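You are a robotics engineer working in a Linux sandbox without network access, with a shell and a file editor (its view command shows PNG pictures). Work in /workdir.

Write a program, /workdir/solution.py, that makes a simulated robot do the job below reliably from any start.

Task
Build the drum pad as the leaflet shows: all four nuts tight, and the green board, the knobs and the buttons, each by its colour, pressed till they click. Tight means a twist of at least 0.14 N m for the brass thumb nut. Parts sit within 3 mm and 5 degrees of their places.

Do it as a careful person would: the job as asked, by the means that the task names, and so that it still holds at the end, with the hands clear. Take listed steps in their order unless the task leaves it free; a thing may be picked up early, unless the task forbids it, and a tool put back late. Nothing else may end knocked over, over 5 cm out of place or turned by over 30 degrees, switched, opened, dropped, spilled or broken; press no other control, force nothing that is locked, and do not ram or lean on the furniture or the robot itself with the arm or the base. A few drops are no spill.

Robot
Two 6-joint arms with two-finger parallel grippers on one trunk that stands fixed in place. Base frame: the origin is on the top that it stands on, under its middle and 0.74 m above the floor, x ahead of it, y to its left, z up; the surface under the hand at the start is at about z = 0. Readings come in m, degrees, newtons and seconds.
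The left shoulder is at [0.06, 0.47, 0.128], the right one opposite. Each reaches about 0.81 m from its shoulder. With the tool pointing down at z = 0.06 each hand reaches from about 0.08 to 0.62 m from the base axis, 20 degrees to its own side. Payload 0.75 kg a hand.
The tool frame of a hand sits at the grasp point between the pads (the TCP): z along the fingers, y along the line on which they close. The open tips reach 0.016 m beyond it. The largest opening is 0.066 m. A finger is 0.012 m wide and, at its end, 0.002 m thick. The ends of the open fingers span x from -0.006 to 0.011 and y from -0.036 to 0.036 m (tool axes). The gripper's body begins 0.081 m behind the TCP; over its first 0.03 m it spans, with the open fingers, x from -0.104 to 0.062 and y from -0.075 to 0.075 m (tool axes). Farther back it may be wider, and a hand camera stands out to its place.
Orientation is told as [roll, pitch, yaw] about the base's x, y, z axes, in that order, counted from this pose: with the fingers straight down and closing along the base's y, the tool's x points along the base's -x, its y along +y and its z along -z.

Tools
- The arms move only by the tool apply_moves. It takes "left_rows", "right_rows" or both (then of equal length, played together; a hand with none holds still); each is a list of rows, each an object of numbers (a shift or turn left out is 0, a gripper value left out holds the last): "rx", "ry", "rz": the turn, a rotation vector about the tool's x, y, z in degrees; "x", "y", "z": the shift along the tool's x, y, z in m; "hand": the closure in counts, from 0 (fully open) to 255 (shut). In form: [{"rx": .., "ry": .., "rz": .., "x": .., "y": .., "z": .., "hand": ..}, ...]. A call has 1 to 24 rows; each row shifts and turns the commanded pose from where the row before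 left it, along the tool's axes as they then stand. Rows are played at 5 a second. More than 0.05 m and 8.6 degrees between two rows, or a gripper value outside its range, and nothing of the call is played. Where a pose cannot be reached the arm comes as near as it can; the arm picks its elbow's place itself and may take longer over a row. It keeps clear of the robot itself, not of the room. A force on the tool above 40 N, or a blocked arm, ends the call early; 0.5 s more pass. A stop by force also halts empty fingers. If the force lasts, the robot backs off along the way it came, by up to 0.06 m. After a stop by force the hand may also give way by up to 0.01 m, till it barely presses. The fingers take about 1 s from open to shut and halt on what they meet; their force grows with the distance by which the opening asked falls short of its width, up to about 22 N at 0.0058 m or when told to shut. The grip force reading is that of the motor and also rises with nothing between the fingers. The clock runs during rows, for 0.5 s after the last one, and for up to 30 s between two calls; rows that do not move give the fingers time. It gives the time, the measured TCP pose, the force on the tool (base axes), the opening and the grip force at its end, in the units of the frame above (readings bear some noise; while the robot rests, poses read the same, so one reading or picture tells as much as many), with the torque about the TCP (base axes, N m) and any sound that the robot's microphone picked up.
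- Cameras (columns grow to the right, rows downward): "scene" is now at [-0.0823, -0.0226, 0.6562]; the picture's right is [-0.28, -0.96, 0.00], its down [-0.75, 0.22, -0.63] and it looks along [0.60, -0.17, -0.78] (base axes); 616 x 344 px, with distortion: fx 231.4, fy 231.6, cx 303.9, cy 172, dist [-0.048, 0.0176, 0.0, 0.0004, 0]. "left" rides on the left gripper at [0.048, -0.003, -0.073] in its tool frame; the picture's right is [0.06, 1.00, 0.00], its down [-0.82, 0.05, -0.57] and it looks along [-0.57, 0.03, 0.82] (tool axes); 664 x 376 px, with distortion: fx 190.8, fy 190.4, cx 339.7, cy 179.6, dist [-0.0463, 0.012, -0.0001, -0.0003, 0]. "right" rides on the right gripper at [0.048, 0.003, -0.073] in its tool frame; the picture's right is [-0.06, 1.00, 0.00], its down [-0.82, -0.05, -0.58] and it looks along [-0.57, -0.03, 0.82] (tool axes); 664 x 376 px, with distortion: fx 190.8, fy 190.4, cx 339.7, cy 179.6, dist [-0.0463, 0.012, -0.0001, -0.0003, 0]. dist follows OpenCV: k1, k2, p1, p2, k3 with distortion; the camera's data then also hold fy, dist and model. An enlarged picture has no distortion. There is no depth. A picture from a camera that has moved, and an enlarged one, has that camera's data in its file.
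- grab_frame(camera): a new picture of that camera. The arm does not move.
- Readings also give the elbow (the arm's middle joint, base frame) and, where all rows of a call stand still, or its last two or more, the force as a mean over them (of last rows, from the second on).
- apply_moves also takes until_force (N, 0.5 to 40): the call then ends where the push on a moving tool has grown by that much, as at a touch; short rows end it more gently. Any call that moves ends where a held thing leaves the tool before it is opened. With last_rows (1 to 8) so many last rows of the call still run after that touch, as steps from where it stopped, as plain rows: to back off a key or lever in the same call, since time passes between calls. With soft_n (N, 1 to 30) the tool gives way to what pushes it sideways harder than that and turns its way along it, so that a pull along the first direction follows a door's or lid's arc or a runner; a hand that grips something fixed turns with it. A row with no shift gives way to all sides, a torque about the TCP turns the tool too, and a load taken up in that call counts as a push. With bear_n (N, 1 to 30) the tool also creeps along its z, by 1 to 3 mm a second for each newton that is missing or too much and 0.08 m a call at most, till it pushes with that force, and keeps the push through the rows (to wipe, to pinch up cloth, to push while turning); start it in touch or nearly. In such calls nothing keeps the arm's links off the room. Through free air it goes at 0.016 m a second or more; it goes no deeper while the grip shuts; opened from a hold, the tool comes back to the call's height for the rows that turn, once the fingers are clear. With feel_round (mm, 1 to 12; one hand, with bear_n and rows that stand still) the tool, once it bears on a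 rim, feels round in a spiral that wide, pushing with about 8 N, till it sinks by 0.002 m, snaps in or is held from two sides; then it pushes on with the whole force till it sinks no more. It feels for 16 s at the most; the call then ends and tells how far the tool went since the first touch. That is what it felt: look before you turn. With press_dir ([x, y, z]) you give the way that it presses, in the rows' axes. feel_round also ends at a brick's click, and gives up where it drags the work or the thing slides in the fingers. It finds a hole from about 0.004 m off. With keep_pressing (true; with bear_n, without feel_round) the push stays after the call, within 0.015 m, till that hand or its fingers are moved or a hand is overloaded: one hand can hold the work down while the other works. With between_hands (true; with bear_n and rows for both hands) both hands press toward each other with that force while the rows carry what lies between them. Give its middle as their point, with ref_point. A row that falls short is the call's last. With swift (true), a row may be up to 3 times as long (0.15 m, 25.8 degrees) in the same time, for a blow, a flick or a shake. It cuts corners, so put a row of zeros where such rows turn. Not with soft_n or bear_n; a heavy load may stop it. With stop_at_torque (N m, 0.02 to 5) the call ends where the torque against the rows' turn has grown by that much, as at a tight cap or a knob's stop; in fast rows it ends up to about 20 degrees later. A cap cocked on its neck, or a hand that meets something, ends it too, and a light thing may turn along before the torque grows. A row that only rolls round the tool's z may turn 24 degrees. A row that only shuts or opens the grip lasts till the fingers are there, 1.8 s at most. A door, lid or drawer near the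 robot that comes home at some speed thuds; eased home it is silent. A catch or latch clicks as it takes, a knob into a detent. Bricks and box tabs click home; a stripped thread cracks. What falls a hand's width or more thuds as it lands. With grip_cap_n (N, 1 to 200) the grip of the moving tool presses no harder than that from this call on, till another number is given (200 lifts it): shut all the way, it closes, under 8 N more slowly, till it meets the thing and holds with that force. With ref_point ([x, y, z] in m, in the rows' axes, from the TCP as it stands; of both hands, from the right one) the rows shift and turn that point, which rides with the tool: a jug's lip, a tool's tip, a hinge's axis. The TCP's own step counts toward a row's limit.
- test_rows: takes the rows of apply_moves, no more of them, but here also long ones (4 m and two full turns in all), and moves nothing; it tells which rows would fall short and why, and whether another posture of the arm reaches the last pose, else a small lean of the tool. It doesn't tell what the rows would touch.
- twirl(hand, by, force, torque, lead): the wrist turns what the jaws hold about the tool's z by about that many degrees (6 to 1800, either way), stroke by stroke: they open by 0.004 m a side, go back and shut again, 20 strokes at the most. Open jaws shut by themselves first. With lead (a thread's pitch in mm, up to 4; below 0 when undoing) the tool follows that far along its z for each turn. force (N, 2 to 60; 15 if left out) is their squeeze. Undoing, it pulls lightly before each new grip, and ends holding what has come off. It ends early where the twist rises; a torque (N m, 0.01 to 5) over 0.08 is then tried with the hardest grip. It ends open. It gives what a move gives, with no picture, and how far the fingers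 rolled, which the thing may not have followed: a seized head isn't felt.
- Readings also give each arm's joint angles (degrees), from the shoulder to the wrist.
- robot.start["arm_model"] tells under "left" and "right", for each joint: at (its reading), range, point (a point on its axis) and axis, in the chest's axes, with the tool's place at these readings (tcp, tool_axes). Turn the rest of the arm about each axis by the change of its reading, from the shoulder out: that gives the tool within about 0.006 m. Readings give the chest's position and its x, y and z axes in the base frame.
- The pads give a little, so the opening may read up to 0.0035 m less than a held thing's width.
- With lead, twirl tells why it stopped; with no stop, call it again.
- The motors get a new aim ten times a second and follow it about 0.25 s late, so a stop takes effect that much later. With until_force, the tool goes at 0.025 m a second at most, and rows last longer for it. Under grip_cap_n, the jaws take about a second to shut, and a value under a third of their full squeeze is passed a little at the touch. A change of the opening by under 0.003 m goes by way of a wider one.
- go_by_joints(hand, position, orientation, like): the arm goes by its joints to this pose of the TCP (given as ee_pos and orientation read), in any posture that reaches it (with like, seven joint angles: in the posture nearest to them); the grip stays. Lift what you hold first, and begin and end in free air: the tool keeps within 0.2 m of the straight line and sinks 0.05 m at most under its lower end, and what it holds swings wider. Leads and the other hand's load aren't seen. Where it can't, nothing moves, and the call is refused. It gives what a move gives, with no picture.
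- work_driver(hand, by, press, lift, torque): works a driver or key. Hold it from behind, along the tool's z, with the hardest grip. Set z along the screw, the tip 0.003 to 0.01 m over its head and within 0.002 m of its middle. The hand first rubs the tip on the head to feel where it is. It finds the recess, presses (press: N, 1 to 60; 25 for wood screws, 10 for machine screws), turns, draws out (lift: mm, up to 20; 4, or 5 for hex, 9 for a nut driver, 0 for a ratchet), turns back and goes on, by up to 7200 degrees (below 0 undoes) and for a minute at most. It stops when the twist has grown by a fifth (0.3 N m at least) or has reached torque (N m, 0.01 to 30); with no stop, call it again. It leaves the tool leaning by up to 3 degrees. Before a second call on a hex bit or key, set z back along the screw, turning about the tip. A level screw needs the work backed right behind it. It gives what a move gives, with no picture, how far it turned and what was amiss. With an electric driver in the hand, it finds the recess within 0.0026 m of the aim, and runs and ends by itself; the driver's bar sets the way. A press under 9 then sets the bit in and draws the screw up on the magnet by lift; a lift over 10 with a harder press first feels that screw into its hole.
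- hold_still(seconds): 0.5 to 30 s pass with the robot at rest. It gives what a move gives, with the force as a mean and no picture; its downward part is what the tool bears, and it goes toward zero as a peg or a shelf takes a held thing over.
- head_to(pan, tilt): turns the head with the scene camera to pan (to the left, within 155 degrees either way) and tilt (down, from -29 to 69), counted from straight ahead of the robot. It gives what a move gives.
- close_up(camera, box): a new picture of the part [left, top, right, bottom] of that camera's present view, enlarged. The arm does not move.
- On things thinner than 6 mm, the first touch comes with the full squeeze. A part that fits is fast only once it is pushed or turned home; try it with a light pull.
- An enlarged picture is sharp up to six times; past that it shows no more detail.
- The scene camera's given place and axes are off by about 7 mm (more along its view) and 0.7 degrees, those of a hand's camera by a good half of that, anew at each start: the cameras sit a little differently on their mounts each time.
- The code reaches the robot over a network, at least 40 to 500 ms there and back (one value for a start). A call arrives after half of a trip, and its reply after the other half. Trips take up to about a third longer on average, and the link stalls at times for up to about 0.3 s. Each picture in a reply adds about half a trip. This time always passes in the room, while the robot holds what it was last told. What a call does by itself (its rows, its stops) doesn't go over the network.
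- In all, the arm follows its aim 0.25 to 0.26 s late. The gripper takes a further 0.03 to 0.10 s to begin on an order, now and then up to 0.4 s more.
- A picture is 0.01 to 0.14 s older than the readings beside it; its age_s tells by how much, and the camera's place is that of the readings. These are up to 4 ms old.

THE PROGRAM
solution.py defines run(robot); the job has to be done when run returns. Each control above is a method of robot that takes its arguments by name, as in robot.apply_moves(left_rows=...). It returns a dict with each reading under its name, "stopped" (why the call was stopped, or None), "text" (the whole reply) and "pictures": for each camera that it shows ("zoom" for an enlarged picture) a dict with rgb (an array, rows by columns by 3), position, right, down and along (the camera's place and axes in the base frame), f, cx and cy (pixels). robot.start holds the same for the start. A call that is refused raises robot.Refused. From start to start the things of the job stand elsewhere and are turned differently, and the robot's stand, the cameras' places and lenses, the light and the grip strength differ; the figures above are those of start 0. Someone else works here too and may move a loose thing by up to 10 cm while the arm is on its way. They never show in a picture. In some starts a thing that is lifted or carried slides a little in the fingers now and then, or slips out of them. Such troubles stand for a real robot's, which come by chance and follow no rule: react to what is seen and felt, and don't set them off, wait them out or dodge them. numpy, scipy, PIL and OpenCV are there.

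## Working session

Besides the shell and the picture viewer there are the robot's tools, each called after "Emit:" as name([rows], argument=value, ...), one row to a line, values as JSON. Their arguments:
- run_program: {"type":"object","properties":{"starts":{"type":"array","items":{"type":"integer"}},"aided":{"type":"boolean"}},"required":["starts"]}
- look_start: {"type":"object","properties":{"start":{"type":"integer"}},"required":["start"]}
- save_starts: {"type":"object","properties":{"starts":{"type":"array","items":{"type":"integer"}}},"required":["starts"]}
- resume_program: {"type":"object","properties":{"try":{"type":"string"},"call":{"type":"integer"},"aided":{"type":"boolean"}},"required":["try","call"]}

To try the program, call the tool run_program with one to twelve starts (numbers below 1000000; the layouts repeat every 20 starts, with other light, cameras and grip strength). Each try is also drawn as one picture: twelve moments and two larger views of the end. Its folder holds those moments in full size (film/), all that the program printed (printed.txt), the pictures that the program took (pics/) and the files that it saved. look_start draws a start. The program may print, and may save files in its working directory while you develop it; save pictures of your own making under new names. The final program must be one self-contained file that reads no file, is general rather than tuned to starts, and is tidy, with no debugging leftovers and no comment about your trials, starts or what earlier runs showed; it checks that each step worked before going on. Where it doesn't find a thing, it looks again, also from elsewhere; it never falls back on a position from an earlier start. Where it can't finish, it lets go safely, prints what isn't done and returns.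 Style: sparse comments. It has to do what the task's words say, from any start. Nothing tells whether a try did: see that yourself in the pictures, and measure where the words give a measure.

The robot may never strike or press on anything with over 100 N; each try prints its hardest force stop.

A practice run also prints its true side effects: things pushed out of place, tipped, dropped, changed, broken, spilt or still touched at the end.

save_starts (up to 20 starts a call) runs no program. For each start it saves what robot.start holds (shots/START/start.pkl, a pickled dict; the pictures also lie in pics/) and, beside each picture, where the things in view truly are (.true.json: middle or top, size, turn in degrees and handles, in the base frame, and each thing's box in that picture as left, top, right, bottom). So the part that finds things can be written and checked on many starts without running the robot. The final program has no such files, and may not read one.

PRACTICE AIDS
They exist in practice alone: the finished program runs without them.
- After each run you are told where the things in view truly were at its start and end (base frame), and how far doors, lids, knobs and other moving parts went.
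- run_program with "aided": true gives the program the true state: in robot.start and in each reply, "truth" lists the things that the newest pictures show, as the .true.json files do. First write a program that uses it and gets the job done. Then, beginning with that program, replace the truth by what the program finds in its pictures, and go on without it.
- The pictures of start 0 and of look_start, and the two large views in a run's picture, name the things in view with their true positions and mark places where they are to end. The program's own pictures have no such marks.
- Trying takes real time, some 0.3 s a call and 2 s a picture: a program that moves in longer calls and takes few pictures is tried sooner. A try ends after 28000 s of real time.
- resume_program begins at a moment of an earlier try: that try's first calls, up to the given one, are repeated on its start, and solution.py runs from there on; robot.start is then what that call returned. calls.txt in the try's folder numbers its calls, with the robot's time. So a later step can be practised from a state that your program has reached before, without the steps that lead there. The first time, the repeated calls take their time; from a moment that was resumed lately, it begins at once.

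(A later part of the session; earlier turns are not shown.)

```bash
cd /workdir && cat src/a_geom.py src/b_edges.py src/c_kin.py
```

```text
"""Builds the finger drum pad with two soft arms, guided by the hand cameras.

The arms' readings are off by millimetres and degrees, so every picture is fitted to an edge
model of the kit. That gives the hand's true pose, and it trains a model of the arm's error.
Poses are 4 x 4 matrices in the kit's frame: the origin is on the bench under the case's
middle, x points to the case's back, y to its left.
"""
from functools import cache
from itertools import chain, islice, zip_longest

import cv2
import numpy as np
from scipy import ndimage, spatial
from scipy.spatial.transform import Rotation

cv2.setNumThreads(1)
MM = 1e-3
DEG = np.pi / 180
EX, EY, EZ = np.eye(3)
DOWN = np.diag([-1.0, 1.0, -1.0])


# ---------------------------------------------------------------- geometry

def unit(v):
    v = np.asarray(v, float)
    return v / np.maximum(np.linalg.norm(v, axis=-1, keepdims=True), 1e-12)


def norm(v):
    return float(np.linalg.norm(v))


def rot(v):
    return cv2.Rodrigues(np.asarray(v, float))[0]


def rotvec(R):
    s = 0.5 * np.array([R[2, 1] - R[1, 2], R[0, 2] - R[2, 0], R[1, 0] - R[0, 1]])
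    c, n = 0.5 * (np.trace(R) - 1), norm(s)
    if c < -0.99:
        return Rotation.from_matrix(R).as_rotvec()
    return s if n < 1e-9 else s * np.arctan2(n, c) / n


def frame(R=None, p=(0, 0, 0)):
    T = np.eye(4)
    if R is not None:
        T[:3, :3] = R
    T[:3, 3] = p
    return T


def inv(T):
    return frame(T[:3, :3].T, -T[:3, :3].T @ T[:3, 3])


def apply(T, X):
    return np.asarray(X, float) @ T[:3, :3].T + T[:3, 3]


def shifted(T, d):
    return frame(T[:3, :3], T[:3, 3] + d)


def nudged(T, d):
    """T shifted by d[:3] and turned about its own origin by d[3:], both in the outer axes."""
    return frame(rot(d[3:]) @ T[:3, :3], T[:3, 3] + d[:3])


def offset(A, B):
    """The d for which nudged(B, d) is A."""
    return np.r_[A[:3, 3] - B[:3, 3], rotvec(A[:3, :3] @ B[:3, :3].T)]


def square(R):
    U, _, V = np.linalg.svd(np.asarray(R, float))
    return U @ V


def angle_between(a, b):
    return float(np.arccos(np.clip(unit(a) @ unit(b), -1, 1)))


def aligning(a, b):
    """The least rotation that takes direction a to b."""
    axis = np.cross(unit(a), unit(b))
    if norm(axis) < 1e-6:
        axis = np.cross(a, EX if abs(unit(a)[0]) < 0.9 else EY)
    return rot(unit(axis) * angle_between(a, b))


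def heading(a):
    return np.array([np.cos(a), np.sin(a), 0.0])


def pointing_down(yaw):
    return rot(EZ * yaw) @ DOWN


def wrap(a, period=2 * np.pi):
    return (a + period / 2) % period - period / 2


def spread(shift, turn, axes=np.eye(3)):
    """Information matrix of a pose known to so many mm and degrees (numbers or triples)."""
    scaled = np.kron(np.eye(2), axes) / np.r_[np.broadcast_to(shift, 3) * MM, np.broadcast_to(turn, 3) * DEG]
    return scaled @ scaled.T


# ---------------------------------------------------------------- pictures

class Picture:
    """One picture with its lens. told is the camera's pose as the robot reads it, cam the true one."""

    def __init__(self, data):
        self.rgb = np.ascontiguousarray(data["rgb"], np.uint8)
        self.h, self.w = self.rgb.shape[:2]
        self.f = np.array([data["f"], data.get("fy", data["f"])], float)
        self.c = np.array([data["cx"], data["cy"]], float)
        self.dist = np.array(data.get("dist", np.zeros(5)), float)
        self.told = frame(square(np.array([data["right"], data["down"], data["along"]]).T), data["position"])
        self.cam, self.hidden, self.sure, self.height_doubt = self.told, None, False, MM
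        self._lab = None

    @property
    def lab(self):
        if self._lab is None:
            self._lab = cv2.GaussianBlur(to_lab(self.rgb), (0, 0), 0.7)
        return self._lab

    def bend(self, n):
        k1, k2, p1, p2, k3 = self.dist
        x, y = n[..., 0], n[..., 1]
        r2 = np.minimum(x * x + y * y, 6.0)
        g = 1 + r2 * (k1 + r2 * (k2 + r2 * k3))
        return np.stack([x * g + 2 * p1 * x * y + p2 * (r2 + 2 * x * x),
                         y * g + p1 * (r2 + 2 * y * y) + 2 * p2 * x * y], -1)

    def project(self, X):
        """Pixels of points given in the camera's frame."""
        n = X[..., :2] / np.maximum(X[..., 2:], 1e-3)
        return (self.bend(n) if self.dist.any() else n) * self.f + self.c

    def rays(self, uv):
        goal = (np.asarray(uv, float) - self.c) / self.f
        n = goal.copy()
        for _ in range(12 if self.dist.any() else 0):
            n += goal - self.bend(n)
        return np.concatenate([n, np.ones_like(n[..., :1])], -1)

    def pixels(self, X):
        return self.project(apply(inv(self.cam), X))

    def on_level(self, uv, z):
        d = self.rays(uv) @ self.cam[:3, :3].T
        return self.cam[:3, 3] + d * (z - self.cam[2, 3]) / np.minimum(d[..., 2:], -1e-3)

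    def box_round(self, centre, radius):
        """The part of the picture to enlarge for a ball given in the camera's frame."""
        uv = self.project(centre + radius * np.vstack([np.eye(3), -np.eye(3)]))
        size = np.array([self.w, self.h])
        span = size * np.clip((np.ptp(uv, axis=0) / size).max(), 1 / 6, 0.8)
        corner = np.clip(self.project(centre) - span / 2, 0, size - span)
        return [int(v) for v in np.r_[corner, corner + span]]

    def patch(self, centre, radius, grain):
        """A picture that looks straight at a ball, with pixels of the size grain there and with full contrast."""
        X = apply(inv(self.cam), centre)
        R, n, f = aligning(EZ, X), int(radius / grain), norm(X) / grain
        v, u = np.mgrid[-n:n + 1, -n:n + 1]
        uv = self.project(np.dstack([u, v, np.full(u.shape, f)]) @ R.T)
        shrink = norm(uv[n, n + 1] - uv[n, n])
        rgb = cv2.GaussianBlur(self.rgb, (0, 0), 0.35 * min(shrink, 12)) if shrink > 1.3 else self.rgb
        right, down, along = (self.cam[:3, :3] @ R).T
        pic = Picture(dict(rgb=sample(rgb, uv), f=f, cx=n, cy=n, right=right, down=down, along=along, position=self.cam[:3, 3]))
        pic.hidden = ~self.shows(uv)
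        pic.lab[:] *= 8.5 / np.clip(np.percentile(np.linalg.norm(np.dstack(slopes(pic.lab)), axis=2), 95), 4, 8.5)
        return pic

    def sees(self, X, margin=2):
        X = apply(inv(self.cam), X)
        return (np.abs(X[..., :2]).max(-1) < 2.3 * X[..., 2]) & self.shows(self.project(X), margin)

    def shows(self, uv, margin=2):
        u, v = uv[..., 0], uv[..., 1]
        ok = (u >= margin) & (v >= margin) & (u < self.w - 1 - margin) & (v < self.h - 1 - margin)
        if self.hidden is not None:
            ok &= ~self.hidden[np.clip(v + 0.5, 0, self.h - 1).astype(int), np.clip(u + 0.5, 0, self.w - 1).astype(int)]
        return ok


def to_lab(rgb):
    return cv2.cvtColor(rgb.astype(np.float32) / 255, cv2.COLOR_RGB2Lab)


def sample(image, uv):
    """Bilinear samples of an image at an array of pixel places."""
    flat = np.clip(uv.reshape(-1, 2), -9, 9999).astype(np.float32)
    n = len(flat)
    grid = np.resize(flat, (n // 4096 + 1, min(n, 4096), 2))
    out = cv2.remap(image, grid, None, cv2.INTER_LINEAR, borderMode=cv2.BORDER_REPLICATE)
    return out.reshape((-1,) + image.shape[2:])[:n].reshape(uv.shape[:-1] + image.shape[2:])


def slopes(image):
    return [cv2.Sobel(image, cv2.CV_32F, *d) / 8 for d in ((1, 0), (0, 1))]


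# ---------------------------------------------------------------- fitting edge models

ANY = (0, 0, 0)
LIGHTER, DARKER = (1, 0, 0), (-1, 0, 0)


class Edges:
    """Points on a body's edges, each between a flat face and a wall.

    tone is the way that the colour (in Lab) differs inside the body's outline from outside.
    A crease is used whenever its face shows, any other point only where it forms the outline.
    """

    def __init__(self, table=None, blocks=()):
        self.table = np.zeros((0, 17)) if table is None else table
        self.blocks = list(blocks)

    def __add__(self, other):
        return Edges(np.vstack([self.table, other.table]), self.blocks + other.blocks)

    @staticmethod
    def of(points, tangent, face, wall, tone, crease=False, weight=1.0):
        n = len(points)
        columns = [np.broadcast_to(np.asarray(c, float), (n, 3)) for c in (points, tangent, face, wall, unit(tone))]
        return Edges(np.hstack(columns + [np.tile([float(crease), weight], (n, 1))]))

    def at(self, T):
        table = self.table.copy()
        table[:, :3] = apply(T, table[:, :3])
        for k in (3, 6, 9):
            table[:, k:k + 3] = table[:, k:k + 3] @ T[:3, :3].T
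        return Edges(table, [(T @ B, half) for B, half in self.blocks])

    def plain(self):
        """The same edges, with no hue asked of them."""
        table = self.table.copy()
        table[table[:, 13:15].any(1), 12:15] = 0
        return Edges(table, self.blocks)

    def seen_from(self, eye):
        """Rows of place, tangent, inward direction, tone and weight for the points in sight."""
        t = self.table
        view = unit(eye - t[:, :3])
        face, wall = (view * t[:, 6:9]).sum(1), (view * t[:, 9:12]).sum(1)
        keep = ((face > 0.05) & ((wall < 0.03) | (t[:, 15] > 0))) | ((face < 0.03) & (wall > 0.03))
        inward = -np.where((face > 0.05)[:, None], t[:, 9:12], t[:, 6:9] + t[:, 9:12])
        weight = t[:, 16:] * np.linalg.norm(np.cross(view, t[:, 3:6]), axis=1, keepdims=True)
        rows = np.hstack([t[:, :6], inward, t[:, 12:15], weight])[keep]
        return rows[~behind(self.blocks, rows[:, :3], eye)]


def behind(blocks, X, eye):
    """Which points have one of the boxes or drums between them and the eye."""
    hit = np.zeros(len(X), bool)
    for B, half in blocks:
        a = (X - B[:3, 3]) @ B[:3, :3]
        d = (eye - B[:3, 3]) @ B[:3, :3] - a + 1e-9
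        if len(half) == 3:
            t0, t1 = (-half - a) / d, (half - a) / d
        else:
            dd = (d[:, :2] ** 2).sum(1)
            nearest = -(a[:, :2] * d[:, :2]).sum(1) / dd
            chord = np.sqrt(np.maximum(nearest ** 2 - ((a[:, :2] ** 2).sum(1) - half[0] ** 2) / dd, 0))
            t0 = np.stack([nearest - chord, (-half[1] - a[:, 2]) / d[:, 2]], 1)
            t1 = np.stack([nearest + chord, (half[1] - a[:, 2]) / d[:, 2]], 1)
        hit |= np.minimum(np.maximum(t0, t1).min(1), 1) > np.maximum(np.minimum(t0, t1).max(1), 0)
    return hit


def block(x, y, half, z0, z1):
    """A box, or with one half size a drum, that hides what is behind it. The builders take mm."""
    return Edges(blocks=[(frame(None, np.array([x, y, (z0 + z1) / 2]) * MM),
                          (np.r_[half, (z1 - z0) / 2] - 0.15) * MM)])


def line(a, b, face, wall, tone, step=3.0, trim=1.5, **kind):
    a, b = np.array(a, float), np.array(b, float)
    along = unit(b - a)
    points = np.linspace(a + trim * along, b - trim * along, max(2, round(norm(b - a) / step)))
    return Edges.of(points * MM, along, face, wall, tone, **kind)


def oblong(x, y, hx, hy, z, tone, up=1, out=1, **kind):
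    edges = Edges()
    for s in (1, -1):
        edges += line((x + s * hx, y - hy, z), (x + s * hx, y + hy, z), up * EZ, out * s * EX, tone, **kind)
        edges += line((x - hx, y + s * hy, z), (x + hx, y + s * hy, z), up * EZ, out * s * EY, tone, **kind)
    return edges


def cuboid(x, y, hx, hy, z0, z1, tone):
    edges = oblong(x, y, hx, hy, z1, tone, crease=True) + oblong(x, y, hx, hy, z0, tone, up=-1)
    for s in (1, -1):
        for t in (1, -1):
            edges += line((x + s * hx, y + t * hy, z0), (x + s * hx, y + t * hy, z1), s * EX, t * EY, tone)
    return edges + block(x, y, (hx, hy), z0, z1)


def ring(x, y, r, z, tone, up=1, out=1, n=28, **kind):
    a = np.arange(n) * 2 * np.pi / n
    radial = np.stack([np.cos(a), np.sin(a), 0 * a], 1)
    return Edges.of((radial * r + [x, y, z]) * MM, np.cross(EZ, radial), up * EZ, out * radial, tone, **kind)


def flank(x, y, r0, z0, r1, z1, tone, levels=4, n=48, **kind):
    """The sides of a drum or cone; only those on the outline are ever used."""
    a = np.repeat(np.arange(n) * 2 * np.pi / n, levels)
    t = np.tile((np.arange(levels) + 0.7) / (levels + 0.4), n)[:, None]
    before, radial, after = (np.stack([np.cos(a + d), np.sin(a + d), 0 * a], 1) for d in (-np.pi / n, 0, np.pi / n))
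    points = radial * (r0 + t * (r1 - r0)) + EZ * (z0 + t * (z1 - z0)) + [x, y, 0]
    faces = [unit(side * (z1 - z0) + EZ * (r0 - r1)) for side in (before, after)]
    return Edges.of(points * MM, unit(radial * (r1 - r0) + EZ * (z1 - z0)), *faces, tone, **kind)


def traced(pic, shape, T):
    """A shape at pose T in the camera's frame: its points, their pixels and inward normals, tones, weights."""
    rows = shape.seen_from(inv(T)[:3, 3])
    X = apply(T, rows[:, :3])
    uv = pic.project(X)
    keep = (X[:, 2] > 0.02) & (np.abs(X[:, :2]).max(1) < 2.3 * X[:, 2]) & pic.shows(uv)
    rows, X, uv = rows[keep], X[keep], uv[keep]
    slope = np.stack([(pic.project(X + 1e-5 * e) - uv) / 1e-5 for e in np.eye(3)], -1)
    along = unit(np.einsum("nij,nj->ni", slope, rows[:, 3:6] @ T[:3, :3].T))
    normal = along[:, ::-1] * [1, -1]
    inward = np.einsum("nij,nj->ni", slope, rows[:, 6:9] @ T[:3, :3].T)
    normal *= np.where((normal * inward).sum(1) < 0, -1, 1)[:, None]
    return X, uv, normal, np.einsum("ni,nij->nj", normal, slope), rows[:, 9:12], rows[:, 12]


def edge_strength(pic, uv, normal, tone, steps, blur=1.0):
    """The colour step across each point's edge, at the given distances along its normal."""
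    along = normal[:, ::-1] * [1, -1]
    at = uv[:, None] + normal[:, None] * steps[None, :, None]
    side = np.array([-1.0, 0, 1.0])[:, None, None, None] * blur * along[None, :, None]
    half = blur * normal[None, :, None]
    step = (sample(pic.lab, at + side + half) - sample(pic.lab, at + side - half)).mean(0)
    signed = np.einsum("nsc,nc->ns", step, tone)
    strength = np.where(tone.any(1)[:, None], signed, np.linalg.norm(step, axis=2))
    return np.maximum(strength, 0) * pic.shows(at, 1)


def nearest_edges(pic, uv, normal, tone, reach):
    """For each point the distance to the picture's best edge near it, and how distinct that is."""
    pitch = max(0.5, reach / 10)
    steps = np.arange(-np.ceil(reach / pitch) - 1, np.ceil(reach / pitch) + 2) * pitch
    g = edge_strength(pic, uv, normal, tone, steps, max(1.0, pitch * 0.7))
    mid = g[:, 1:-1]
    peak = (mid >= g[:, :-2]) & (mid > g[:, 2:]) & (mid > 1.5)
    merit = peak * np.sqrt(mid) * np.exp(-0.5 * (steps[1:-1] / (0.8 * reach)) ** 2)
    k, i = merit.argmax(1) + 1, np.arange(len(uv))
    a, b, c = g[i, k - 1], g[i, k], g[i, k + 1]
    distance = steps[k] + pitch * np.clip(0.5 * (a - c) / np.minimum(a - 2 * b + c, -1e-6), -0.5, 0.5)
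    return distance, (merit.max(1) > 0) * np.clip((b - 1.0) / 6.0, 0, 1)


class Fit:
    """A fitted pose, its information matrix, the share of the model's edges found, and their count."""

    def __init__(self, pose, info, share, count):
        self.pose, self.info, self.share, self.count = pose, info, share, count


def fit(views, shape, pose, prior, reaches, moving_camera=False, guess=None):
    """Fits a shape's pose in views, pairs of a picture and its camera's pose.

    With moving_camera the shape stands still, and pose is that of the tool that carries the cameras.
    prior is the information matrix of the given pose, guess another pose to begin from.
    """
    T = pose if guess is None else guess
    info, share, count = np.zeros((6, 6)), 0.0, 0.0
    for reach in reaches:
        J, r, w, weight, near = [], [], [], [], []
        for pic, cam in views:
            world = T @ cam if moving_camera else cam
            X, uv, normal, slope, tone, wt = traced(pic, shape, inv(world) if moving_camera else inv(cam) @ T)
            if len(X) == 0:
                continue
            scale = max(1.5, reach * pic.f[0] / views[0][0].f[0])
            distance, clear = nearest_edges(pic, uv, normal, tone, scale)
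            g = slope @ world[:3, :3].T * (-1 if moving_camera else 1)
            J.append(np.hstack([g, np.cross(apply(world, X) - T[:3, 3], g)]))
            r.append(distance), w.append(clear * wt), weight.append(wt), near.append(np.full(len(X), scale))
        if sum(map(len, r)) < 6:
            return Fit(T, np.zeros((6, 6)), 0.0, 0.0)
        J, r, w, weight, near = map(np.concatenate, (J, r, w, weight, near))
        d, away = np.zeros(6), offset(T, pose)
        for narrow in (1.0, 0.6, 0.4, 0.35):
            k = w / (1 + ((r - J @ d) / (narrow * near)) ** 2) ** 2 / (0.6 * near) ** 2
            info = J.T @ (J * k[:, None])
            d = np.linalg.solve(info + prior, J.T @ (k * r) - prior @ away)
        T = nudged(T, d)
        count = float((w * np.exp(-0.5 * ((r - J @ d) / (0.5 * near)) ** 2)).sum())
        share = count / weight.sum()
    return Fit(T, info, share, count)


def likely_views(pic, shape, cams, count):
    """Of many camera poses close to the first, the indices of those that best explain the blurred picture."""
    X, _, normal, _, tone, _ = traced(pic, shape, inv(cams[0]))
    if len(X) < 10:
        return [0]
    some = slice(None, None, len(X) // 220 + 1)
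    X, normal, tone = apply(cams[0], X[some]), normal[some], tone[some]
    soft, scores = slopes(cv2.GaussianBlur(pic.lab, (0, 0), 3.0)), []
    for batch in np.array_split(np.array(cams), len(cams) // 300 + 1):
        uv = pic.project((X[None] - batch[:, None, :3, 3]) @ batch[:, :3, :3])
        step = sum(sample(s, uv) * normal[None, :, k, None] for k, s in enumerate(soft))
        scores.append((np.tanh((step * tone).sum(2) / 1.2) * pic.shows(uv)).sum(1))
    return list(np.argsort(-np.concatenate(scores))[:count])


# ---------------------------------------------------------------- an arm's kinematics

def turn_z(a):
    c, s = np.cos(a), np.sin(a)
    return np.array([[c, -s, 0], [s, c, 0], [0, 0, 1]])


def turn_y(a):
    c, s = np.cos(a), np.sin(a)
    return np.array([[c, 0, s], [0, 1, 0], [-s, 0, c]])


class Linkage:
    """Angles are waist, shoulder from upright, elbow from straight, forearm roll, wrist pitch, tool roll."""

    LOW = np.array([-170, -80, 9, -100, -95, -168]) * DEG
    HIGH = np.array([170, 78, 155, 100, 123, 168]) * DEG

    def __init__(self, start, side):
        model = start["arm_model"][side]
        chest = frame(np.array(start["chest axes"]).T, start["chest position"])
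        points = apply(chest, model["point"])
        self.shoulder, elbow, wrist = points[1], points[3], points[5]
        self.upper, self.fore = norm(elbow - self.shoulder), norm(wrist - elbow)
        self.first_pose = chest @ frame(square(np.array(model["tool_axes"]).T), model["tcp"])
        self.hand = EZ * norm(self.first_pose[:3, 3] - wrist)

    def chain(self, q):
        R1 = turn_z(q[0])
        elbow = self.shoulder + self.upper * (R1 @ turn_y(q[1]))[:, 2]
        R3 = R1 @ turn_y(q[1] + q[2])
        wrist = elbow + self.fore * R3[:, 2]
        R4 = R3 @ turn_z(q[3])
        R = R4 @ turn_y(q[4]) @ turn_z(q[5])
        axes = np.array([EZ, R1[:, 1], R1[:, 1], R3[:, 2], R4[:, 1], R[:, 2]])
        return frame(R, wrist + R @ self.hand), axes, np.array([self.shoulder, self.shoulder, elbow, wrist, wrist, wrist])

    def pose(self, q):
        return self.chain(q)[0]

    def jacobian(self, q, point=(0, 0, 0)):
        T, axes, origins = self.chain(q)
        return np.vstack([np.cross(axes, apply(T, point) - origins).T, axes.T])

    def angles(self, T):
        """The elbow-up angles for a tool pose; out of reach the elbow's is zero."""
        w = apply(T, -self.hand) - self.shoulder
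        a, b = self.upper, self.fore
        q3 = np.arccos(np.clip((w @ w - a * a - b * b) / (2 * a * b), -1, 1))
        q2 = np.arctan2(np.hypot(w[0], w[1]), w[2]) - np.arctan2(b * np.sin(q3), a + b * np.cos(q3))
        q1 = np.arctan2(w[1], w[0])
        M = (turn_z(q1) @ turn_y(q2 + q3)).T @ T[:3, :3]
        q4 = wrap(np.arctan2(M[1, 2], M[0, 2]), np.pi)
        M = turn_z(q4).T @ M
        return np.array([q1, q2, q3, q4, np.arctan2(M[0, 2], M[2, 2]), np.arctan2(M[1, 0], M[1, 1])])
```

```bash
cd /workdir && cat src/d_kit.py src/e_parts.py src/f_bench.py src/h_head.py
```

```text
# ---------------------------------------------------------------- the kit, in mm

MAT_TOP, CASE_FLOOR, CASE_TOP, STUD_TOP, PLATE_THICK = 9.3, 20.3, 54.3, 66.3, 3.0
MAT_HALF = (166.5, 336.6)
STUDS = [(65, -85), (-65, -85), (-65, 85), (65, 85)]
SHAFTS = [(36, 52), (36, -52)]
BUTTON_HOLES = [(x, y) for x in (-5, -47) for y in (44, 0, -44)]


def place(x, y, z, yaw=0.0):
    return frame(turn_z(yaw * DEG), np.array([x, y, z]) * MM)


def mat_shape():
    return oblong(0.3, 0, *MAT_HALF, 8.3, (0, -0.3, -1), step=8, trim=10)


def case_outside():
    e = oblong(0, 0, 79.6, 99.66, CASE_TOP, (0, 0.6, 1), step=4)
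    for s in (1, -1):
        e += block(s * 75, 0, (4.7, 99.7), 9, CASE_TOP) + block(0, s * 95, (79.7, 4.7), 9, CASE_TOP)
        for t in (1, -1):
            e += block(s * 62.2, t * 82.2, (8, 8), 9, CASE_TOP)
    return e


def case_inside():
    e = oblong(0, 0, 70.2, 90.27, CASE_TOP, LIGHTER, out=-1, crease=True, trim=18, step=5)
    for s in (1, -1):
        e += oblong(36.1, s * 58, 13.2, 4.2, 27.15, LIGHTER)
        for t in (1, -1):
            corner = (s * 54.2, t * 74.27, CASE_TOP)
            e += line((s * 54.2, t * 90.27, CASE_TOP), corner, EZ, -s * EX, LIGHTER, crease=True)
            e += line((s * 70.2, t * 74.27, CASE_TOP), corner, EZ, -t * EY, LIGHTER, crease=True)
    e += ring(-29.85, 40, 23.7, 26.25, LIGHTER, n=48) + ring(-29.85, 40, 21.38, 26.25, LIGHTER, out=-1, n=48)
    return e + oblong(-29.85, -37.9, 16.33, 27.23, 27.15, LIGHTER) + oblong(-29.85, -37.9, 14.2, 25.1, 27.15, LIGHTER, out=-1)


def plate_shape():
    e = oblong(30, 0, 10.46, 25.44, 15.1, DARKER) + oblong(30, 0, 10.46, 25.44, PLATE_THICK, DARKER, up=-1)
    for z, up in ((PLATE_THICK, 1), (0, -1)):
        e += oblong(0, 0, 80, 100, z, LIGHTER, up=up, trim=6, step=4)
        for holes, radius, n in ((STUDS, 3.13, 12), (SHAFTS, 4.2, 12), (BUTTON_HOLES, 12.0, 28)):
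            for x, y in holes:
                e += ring(x, y, radius, z, LIGHTER, up, -1, n)
    return e + block(30, 0, (10.46, 25.44), PLATE_THICK, 15.1)


def finger_shape(width):
    """The outline of the finger ends as the hand's own camera sees it."""
    e, t = Edges(), np.linspace(0.06, 1, 14)[:, None]
    for s in (1, -1):
        y = s * width / 2 / MM
        for a, b, wall in (((9.0, y, 16), (15.3, y + s * 12.6, -14), s * EY),
                           ((8.7, y, 16), (-1.3, y, 16), EZ),
                           ((-1.6, y, 16), (-12.1, y + s * 2.9, -14), -EX)):
            a, b = np.array(a), np.array(b)
            e += Edges.of((a + t * (b - a)) * MM, unit(b - a), unit([48, 0, -89]), wall, DARKER, crease=True)
    return e


# ---------------------------------------------------------------- the loose parts, in mm

RED, GREEN, BLUE, YELLOW = (0, 1, 0.4), (-0.1, -1, 0.3), (-0.3, 0.2, -1), (0, -0.15, 1)
BRASS, PURPLE = (-0.35, 0, 1), (-0.3, 1, -0.6)


def button_shape(tone):
    e = ring(0, 0, 10.2, 0, tone, up=-1, crease=True) + ring(0, 0, 11.8, 2.7, tone, up=-1) + flank(0, 0, 11.8, 3, 11.8, 15, tone, 7)
    e += ring(0, 0, 14.55, 16.1, tone, up=-1, crease=True) + flank(0, 0, 14.55, 17, 14.55, 22, tone, 3)
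    e += ring(0, 0, 14.55, 22.85, tone) + ring(0, 0, 10.77, 24.3, DARKER, crease=True) + ring(0, 0, 10.25, 26.8, ANY)
    return e + block(0, 0, (10.2,), 0, 26.8) + block(0, 0, (11.8,), 2.7, 16.5) + block(0, 0, (14.55,), 16.1, 22.85)


def nut_shape():
    e = ring(0, 0, 5.8, 0, BRASS, up=-1, crease=True, n=20) + flank(0, 0, 5.8, 0, 5.8, 4, BRASS, 3)
    e += ring(0, 0, 10.66, 4.45, BRASS, up=-1, crease=True) + flank(0, 0, 10.66, 5, 10.66, 12, BRASS, 5)
    e += ring(0, 0, 10.66, 12.2, BRASS) + ring(0, 0, 10.15, 13, ANY, crease=True)
    e += ring(0, 0, 3.38, 13, LIGHTER, out=-1, crease=True) + ring(0, 0, 2.8, 0, LIGHTER, -1, -1, crease=True)
    return e + block(0, 0, (5.8,), 0, 13) + block(0, 0, (10.66,), 4.45, 12.2)


def knob_shape():
    e = ring(0, 0, 10.46, 0, DARKER, up=-1) + flank(0, 0, 10.5, 0, 10.5, 16, DARKER, 8)
    return e + ring(0, 0, 9.23, 16.56, LIGHTER, crease=True) + block(0, 0, (10.4,), 0, 15) + block(0, 0, (9.2,), 0, 16.5)


def speaker_shape():
    e = ring(0, 0, 19.9, 0, ANY, up=-1, n=40) + ring(0, 0, 20.1, 2.46, ANY, n=40, crease=True)
    e += ring(0, 0, 11.06, 6.5, DARKER, up=-1) + flank(0, 0, 11.06, 7, 11.06, 15, DARKER) + ring(0, 0, 10.8, 15.53, ANY, crease=True)
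    return e + block(0, 0, (10.9,), 0, 15.5) + block(0, 0, (19.9,), 0, 2.4)


def battery_shape():
    e = block(0, 0, (12.6, 23.6), 0.3, 16.1)
    for s in (1, -1):
        e += line((-12.6, s * 12.5, 16.5), (12.6, s * 12.5, 16.5), EZ, -s * EY, PURPLE, crease=True)
        for t in (1, -1):
            z = 8.25 + t * 7.9
            e += line((-12.6, s * 23.65, z), (12.6, s * 23.65, z), t * EZ, s * EY, PURPLE)
            e += line((s * 12.8, -12, z), (s * 12.8, 12, z), t * EZ, s * EX, ANY)
            e += line((t * 13.1, s * 12.5, 0), (t * 13.1, s * 12.5, 16.5), t * EX, -s * EY, PURPLE, crease=True)
            e += line((t * 12.65, s * 23.65, 0), (t * 12.65, s * 23.65, 16.5), t * EX, s * EY, PURPLE)
            for end in (1, -1):
                e += line((s * 12.65, end * 12.5, z), (s * 12.65, end * 24, z), t * EZ, s * EX, PURPLE)
    return e


def board_shape():
    e = oblong(0, 0, 16.05, 66.1, 1.5, GREEN, trim=3) + oblong(0, 0, 16.05, 66.1, 0, GREEN, up=-1, trim=3)
    for s in (1, -1):
        e += ring(0, s * 31, 2.64, 1.5, ANY, out=-1, n=12) + cuboid(0, s * 52.1, 6.35, 6.4, 1.5, 8.8, ANY)
        e += flank(0, s * 52.1, 3, 16, 3, 41, ANY, 8) + ring(0, s * 52.1, 2.1, 42.6, ANY, n=10, crease=True)
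        e += block(0, s * 52.1, (3,), 9, 42.6)
    return e + cuboid(0, 0, 9.84, 16.85, 1.5, 14.2, ANY) + block(0, 0, (16, 66), 0, 1.5)


def tinted(first, last, chroma):
    """A test for Lab colours with a hue from first to last degrees and at least that chroma."""
    def test(lab):
        hue = np.degrees(np.arctan2(lab[..., 2], lab[..., 1]))
        return ((hue - first) % 360 < last - first) & (np.hypot(lab[..., 1], lab[..., 2]) > chroma)
    return test


def grey(lab):
    return np.clip((24 - np.hypot(lab[..., 1], lab[..., 2])) / 20, 0, 1)


class Kind:
    """A kind of part, with its origin in the middle of its underside.

    grips lists the width between the fingers, the hand's turn about the part (None: any) and the point held.
    cues lists the tones (None: its colour) and radii of the spots by which it stands out.
    colour tests its pixels, and coloured is the share of them that should pass.
    rests lists the tilts at which it lies still; folds is how many turns of it look alike (0: all).
    """

    def __init__(self, name, count, shape, height, grips, cues, colour, coloured=0.75, rests=(0,), folds=0, slab=Edges()):
        self.name, self.count, self.rests, self.folds = name, count, rests, folds
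        self.shape, self.plain, self.blocks = shape, shape.plain(), shape.blocks + slab.blocks
        self.grips = [(width * MM, turn, np.array(point) * MM) for width, turn, point in grips]
        self.cues, self.colour, self.coloured, self.middle = cues, colour, coloured, EZ * height / 2 * MM
        rim = np.array([heading(a) for a in np.arange(12) * 30 * DEG])
        box = np.array([(x, y, 0) for x in (-1, 0, 1) for y in np.linspace(-1, 1, 5)])
        self.hulls = [np.vstack([apply(B, (rim * half[0] if len(half) == 2 else box * half) + s * half[-1] * EZ)
                                 for s in (1, -1)]) for B, half in self.blocks]
        self.corners = np.vstack(self.hulls + [2 * self.middle])
        self.radius = np.linalg.norm(self.corners - self.middle, axis=1).max()
        self.grain = np.sqrt(self.radius / 0.012) * 0.5 * MM

    def height(self, R):
        """How high its middle is when it lies on something, turned by R."""
        return -((self.corners - self.middle) @ R[2]).min()

    def at(self, R, middle):
        return frame(R, middle - R @ self.middle)

    def attitudes(self, tilts):
        """Rotations with these tilts, so closely spaced that a fit can start from one of them."""
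        for tilt in np.array(tilts) * DEG:
            span = 2 * np.pi / (self.folds or 1)
            n = int(span * (1 if self.folds else 0.7 * np.sin(tilt)) * self.radius / (5 * self.grain)) + 1
            yield from (turn_z(span * k / n) @ turn_y(tilt) for k in range(n))


def button_kind(name, count, tone, *hues):
    return Kind(name + " button", count, button_shape(tone), 28, [(29, None, (0, 0, 21))], [(None, 13), (tone, 13)], tinted(*hues),
                rests=(0, 78, 180))


YELLOW_BUTTON, GREEN_BUTTON = button_kind("yellow", 2, YELLOW, 62, 110, 11), button_kind("green", 1, GREEN, 115, 185, 14)
RED_BUTTON, BLUE_BUTTON = button_kind("red", 2, RED, 0, 50, 22), button_kind("blue", 1, BLUE, 262, 293, 15)
NUT = Kind("nut", 4, nut_shape(), 13, [(22, None, (0, 0, 8.5))], [(BRASS, 9), (DARKER, 2.7)], tinted(50, 115, 5), rests=(0, 90, 180))
KNOB = Kind("knob", 2, knob_shape(), 17, [(21, None, (0, 0, 10))], [(None, 10), (DARKER, 9), (BLUE, 10)], grey, 0.55, (0, 90, 180))
SPEAKER = Kind("speaker", 1, speaker_shape(), 16, [(22, None, (0, 0, 12.5)), (40, None, (0, 0, 2))],
               [(None, 17), (DARKER, 8), (BLUE, 17)], grey, 0.45, (0, 124, 180))
BATTERY = Kind("battery", 1, battery_shape(), 16.5, [(26, 90, (0, 0, 13.5)), (48, 0, (0, 0, 13.5))], [(None, 27)],
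               tinted(288, 350, 10), 0.38, (0, 90), 2)
BOARD = Kind("board", 1, board_shape(), 43, [(20, 90, (0, 0, 9.5)), (34, 0, (0, 0, 9.5))], [(None, 55)],
             tinted(115, 185, 12), 0.42, folds=2)
PLATE = Kind("plate", 1, plate_shape(), 15, [(21, 90, (30, 0, 10.5))], [(None, 80), (DARKER, 20)], grey, 0.45,
             folds=1, slab=block(0, 0, (80, 100), 0, PLATE_THICK))
KINDS = [PLATE, BOARD, GREEN_BUTTON, RED_BUTTON, BLUE_BUTTON, BATTERY, SPEAKER, YELLOW_BUTTON, KNOB, NUT]


class Part:
    """merit tells how well it explained its picture. in_hand is its pose in the tool's frame while it is held."""

    def __init__(self, kind, pose, merit=0.0):
        self.kind, self.pose, self.merit = kind, pose, merit
        self.in_hand, self.examined, self.placed, self.failures = None, False, False, 0

    @property
    def middle(self):
        return apply(self.pose, self.kind.middle)

    @property
    def tilt(self):
        return angle_between(self.pose[:3, 2], EZ)

    def blocks(self):
        return [(self.pose @ B, half) for B, half in self.kind.blocks]

    def overlaps(self, other):
        inside = min(distance(self.blocks(), other.middle), distance(other.blocks(), self.middle))
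        return inside < 0.005 or norm(self.middle - other.middle) < 0.015


# ---------------------------------------------------------------- what stands on the bench

class Trouble(Exception):
    """A step didn't work out."""


def distance(blocks, X):
    """How far each point is from the nearest of the boxes and drums; negative inside."""
    nearest = np.full(X.shape[:-1], 1.0)
    for B, half in blocks:
        a = (X - B[:3, 3]) @ B[:3, :3]
        if len(half) == 2:
            a = np.stack([np.hypot(a[..., 0], a[..., 1]), a[..., 2]], -1)
        d = np.abs(a) - half
        nearest = np.minimum(nearest, np.linalg.norm(np.maximum(d, 0), axis=-1) + np.minimum(d.max(-1), 0))
    return nearest


def within(blocks, X, margin):
    """Those of the blocks that may come within a margin of the points."""
    apart = spatial.distance.cdist([B[:3, 3] for B, _ in blocks], X.reshape(-1, 3)).min(1)
    return [b for b, d in zip(blocks, apart) if d < b[1].sum() + margin]


@cache
def hand_points(width):
    """Points on the fingers, the gripper's body and its camera, and the extra berth that each needs."""
    points = [(x, s * (width / 2 / MM + thick), 16 - t, 0.05 * t) for t in (0, 6, 13, 21, 31, 45, 62, 80)
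              for x in (-2 - 0.35 * t, 3.7, 9.5 + 0.2 * t) for s in (1, -1) for thick in (0, 2 + 0.4 * t)]
    points += [(x, y, z, 8) for x in np.linspace(-104, 62, 6) for y in np.linspace(-75, 75, 5) for z in (-81, -135)
               if z == -81 or abs(y) == 75 or x in (-104, 62)]
    points += [(x, y, -62, 6) for x in (36, 64) for y in (-22, 22)] + [(0, 0, -200, 60)]
    points = np.array(points) * MM
    return points[:, :3], points[:, 3]


class Bench:
    """The landmarks, the fixed obstacles and the parts. base, case and lid are the poses of the robot,
    the case and the fitted plate."""

    def __init__(self, shoulders):
        self.stand = block(0, 0, (30,), 0, 500).at(frame(turn_y(-11 * DEG))) + block(0, 0, (58,), 0, 25)
        for x, y, _ in np.array(shoulders) / MM:
            self.stand += block(x, y, (104,), 0, 14) + block(x, y, (66,), 0, 150)
        self.base, self.case, self.lid, self.parts = np.eye(4), np.eye(4), None, []
        self.clutter, self.sounds = np.zeros((0, 3)), []
        self.arrange()
        self.floors, self.walls = self.floors[:1], self.stand.blocks

    def arrange(self):
        """Takes up new poses of the robot, the case or the plate."""
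        leaflet = block(0, 0, (8, 213), 0, 305).at(frame(turn_y(29 * DEG), (0.2, 0, 0)))
        floors = block(0, 0, (2000, 2000), -500, 0.15) + block(0, 0, np.add(MAT_HALF, 4), -50, MAT_TOP + 0.15)
        floors += block(0, 0, (80, 100), 0, CASE_FLOOR + 0.15).at(self.case)
        case, lid = case_outside().at(self.case), Edges()
        if self.lid is None:
            self.work = case + case_inside().at(self.case)
        else:
            self.work, lid = Edges(blocks=case.blocks) + PLATE.shape.at(self.lid), Edges(blocks=PLATE.blocks).at(self.lid)
        studs = sum((block(x, y, (2.6,), 0, STUD_TOP) for x, y in STUDS), Edges()).at(self.case)
        self.landmarks = mat_shape() + self.work
        self.floors, self.walls = (floors + lid).blocks, (self.stand.at(self.base) + leaflet + case + studs + lid).blocks

    def move_case(self, change):
        self.case, self.lid = change @ self.case, None if self.lid is None else change @ self.lid
        for part in self.parts:
            if part.placed:
                part.pose = change @ part.pose
        self.arrange()

    def level(self, point):
        """The height of what lies under a point."""
        return max(B[2, 3] + half[2] for B, half in self.floors if (np.abs(apply(inv(B), point))[:2] < half[:2]).all())

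    def loose(self, kind=None):
        return [part for part in self.parts if not part.placed and part.in_hand is None and kind in (None, part.kind)]

    def take_in(self, seen):
        """Adds parts that were just seen, and drops the records that they outdate."""
        stale = [old for old in self.loose() if not any(old.overlaps(part) for part in seen)]
        self.parts = [old for old in self.parts if old in stale or old not in self.loose()] + seen
        for kind in {part.kind for part in seen}:
            apart = {old: min(norm(old.middle - part.middle) for part in seen if part.kind is kind) for old in stale if old.kind is kind}
            surplus = sum(part.kind is kind for part in self.parts) - kind.count
            for old in sorted(apart, key=apart.get)[:max(surplus, 0)]:
                self.parts.remove(old)

    def listen(self, reply):
        for row in reply["text"].splitlines():
            if row.startswith("heard:"):
                self.sounds += [sound.strip() for sound in row[6:].split(",")]
        return reply

    def part_blocks(self, without=()):
        return [b for part in self.parts if part not in without for b in part.blocks()]

    def obstacles(self, *without):
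        return self.floors + self.walls + self.part_blocks(without)

    def sight(self):
        return self.landmarks + Edges(blocks=self.part_blocks())


# ---------------------------------------------------------------- the head camera

def rough_kit(pic):
    """The kit's pose in the base frame, from the blue mat with the dark case in its middle."""
    x, y = np.mgrid[-200:201:5, -370:371:5]
    on_mat, on_case = (np.abs(x) < MAT_HALF[0]) & (np.abs(y) < MAT_HALF[1]), (np.abs(x - 15) < 95) & (np.abs(y) < 103)
    pattern = np.dstack([on_mat & ~on_case, 0.5 * on_case]).astype(np.float32)
    grid = np.dstack([*np.mgrid[-50:801:5, -650:651:5], np.full((171, 261), MAT_TOP)]) * MM
    found = []
    for yaw in np.arange(-30, 31, 3) * DEG:
        lab = sample(pic.lab, pic.pixels(grid @ turn_z(yaw).T))
        blue = np.tanh((np.percentile(lab[..., 2], 60) - 18 - lab[..., 2]) / 5)
        dark = np.tanh((0.55 * np.percentile(lab[..., 0], 60) - lab[..., 0]) / 8)
        match = cv2.matchTemplate(np.dstack([blue, 0.5 * dark]).astype(np.float32), pattern, cv2.TM_CCOEFF_NORMED)
        i, j = np.unravel_index(match.argmax(), match.shape)
        found.append((match[i, j], frame(turn_z(yaw), turn_z(yaw) @ (grid[i + 40, j + 74] * [1, 1, 0]))))
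    return max(found, key=lambda f: f[0])[1]


class Head:
    def __init__(self, robot, bench):
        self.robot, self.bench = robot, bench
        self.whole, self.correction = None, np.eye(4)

    def picture(self, box):
        pic = Picture(self.robot.close_up(camera="scene", box=box)["pictures"]["zoom"])
        pic.cam = self.correction @ pic.told
        note_picture(pic)  #dbg
        return pic

    def zoom(self, point, radius):
        return self.picture(self.whole.box_round(apply(inv(self.correction @ self.whole.told), point), radius))

    def find_kit(self):
        for pan, tilt in ((-5, 56), (-12, 50), (8, 50), (0, 42)):
            self.robot.head_to(pan=pan, tilt=tilt)
            self.whole = Picture(self.robot.grab_frame(camera="scene")["pictures"]["scene"])
            self.correction = inv(rough_kit(self.whole))
            views = [(pic, pic.cam) for pic in (self.zoom(np.array([0, y, 0.02]), 0.2) for y in (-0.15, 0.15))]
            found = max((fit(views, self.bench.landmarks, np.eye(4), spread(20, 0.8), [20, 14, 10, 6, 4, 2, 1.5],
                             guess=place(x, y, 0)) for x in (-8, 8) for y in (-8, 8)), key=lambda f: f.count)
            say("kit", found.share, inv(self.correction)[:3, 3] / MM, offset(found.pose, np.eye(4)) / U6)  #dbg
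            if found.share > 0.45:
                self.correction = inv(found.pose) @ self.correction
                self.whole.cam = self.correction @ self.whole.told
                level = turn_z(rotvec(self.correction[:3, :3])[2])
                self.bench.base = frame(level, (self.whole.cam[:3, 3] - level @ self.whole.told[:3, 3]) * [1, 1, 0])
                self.bench.arrange()
                return
        raise Trouble("the case wasn't found")

    def tiles(self):
        """Enlarged pictures that together show the bench as far as the arms reach."""
        spots = [(x, y, 0) for x in (0.56, 0.32, 0.11) for y in (-0.26, 0.2)]
        return [self.zoom(apply(self.bench.base, spot), 0.165) for spot in spots]

    def find_case(self):
        """Follows the case, which can slide on the mat."""
        bench = self.bench
        pic = self.zoom(bench.case[:3, 3] + 0.05 * EZ, 0.11)
        shape = (bench.work + Edges(blocks=bench.part_blocks())).at(inv(bench.case))
        for span in (0, 12, 30):
            guesses = {(x * span, y * span, a * span / 3) for x in (-1, 0, 1) for y in (-1, 0, 1) for a in (-1, 0, 1)}
            found = max((fit([(pic, pic.cam)], shape, bench.case, spread((30, 30, 0.01), (0.01, 0.01, 10)), [12, 8, 5, 3, 2, 1.5],
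                             guess=bench.case @ place(x, y, 0, yaw)) for x, y, yaw in guesses), key=lambda f: f.count)
            say("case", found.share, offset(found.pose, np.eye(4)) / U6)  #dbg
            if found.share > 0.6:
                bench.move_case(found.pose @ inv(bench.case))
                return

    def find_plate(self, pose, hand=None):
        """Where the plate is, given its height. hand is the pose of a tool that hides some of it."""
        cover = Edges() if hand is None else (block(-21, 0, (92, 82), -190, -72) + block(-8, 0, (32, 50), -80, 16)).at(inv(pose) @ hand)
        pic = self.zoom(pose[:3, 3], 0.1)
        found = fit([(pic, pic.cam)], PLATE.shape + cover, pose, spread((4, 4, 0.01), (0.01, 0.01, 2)), [8, 5, 3, 2, 1.5])
        say("head plate", found.share, found.count, offset(found.pose, pose) / U6)  #dbg
        return found.pose if found.share > 0.5 and found.count > 60 else pose
```

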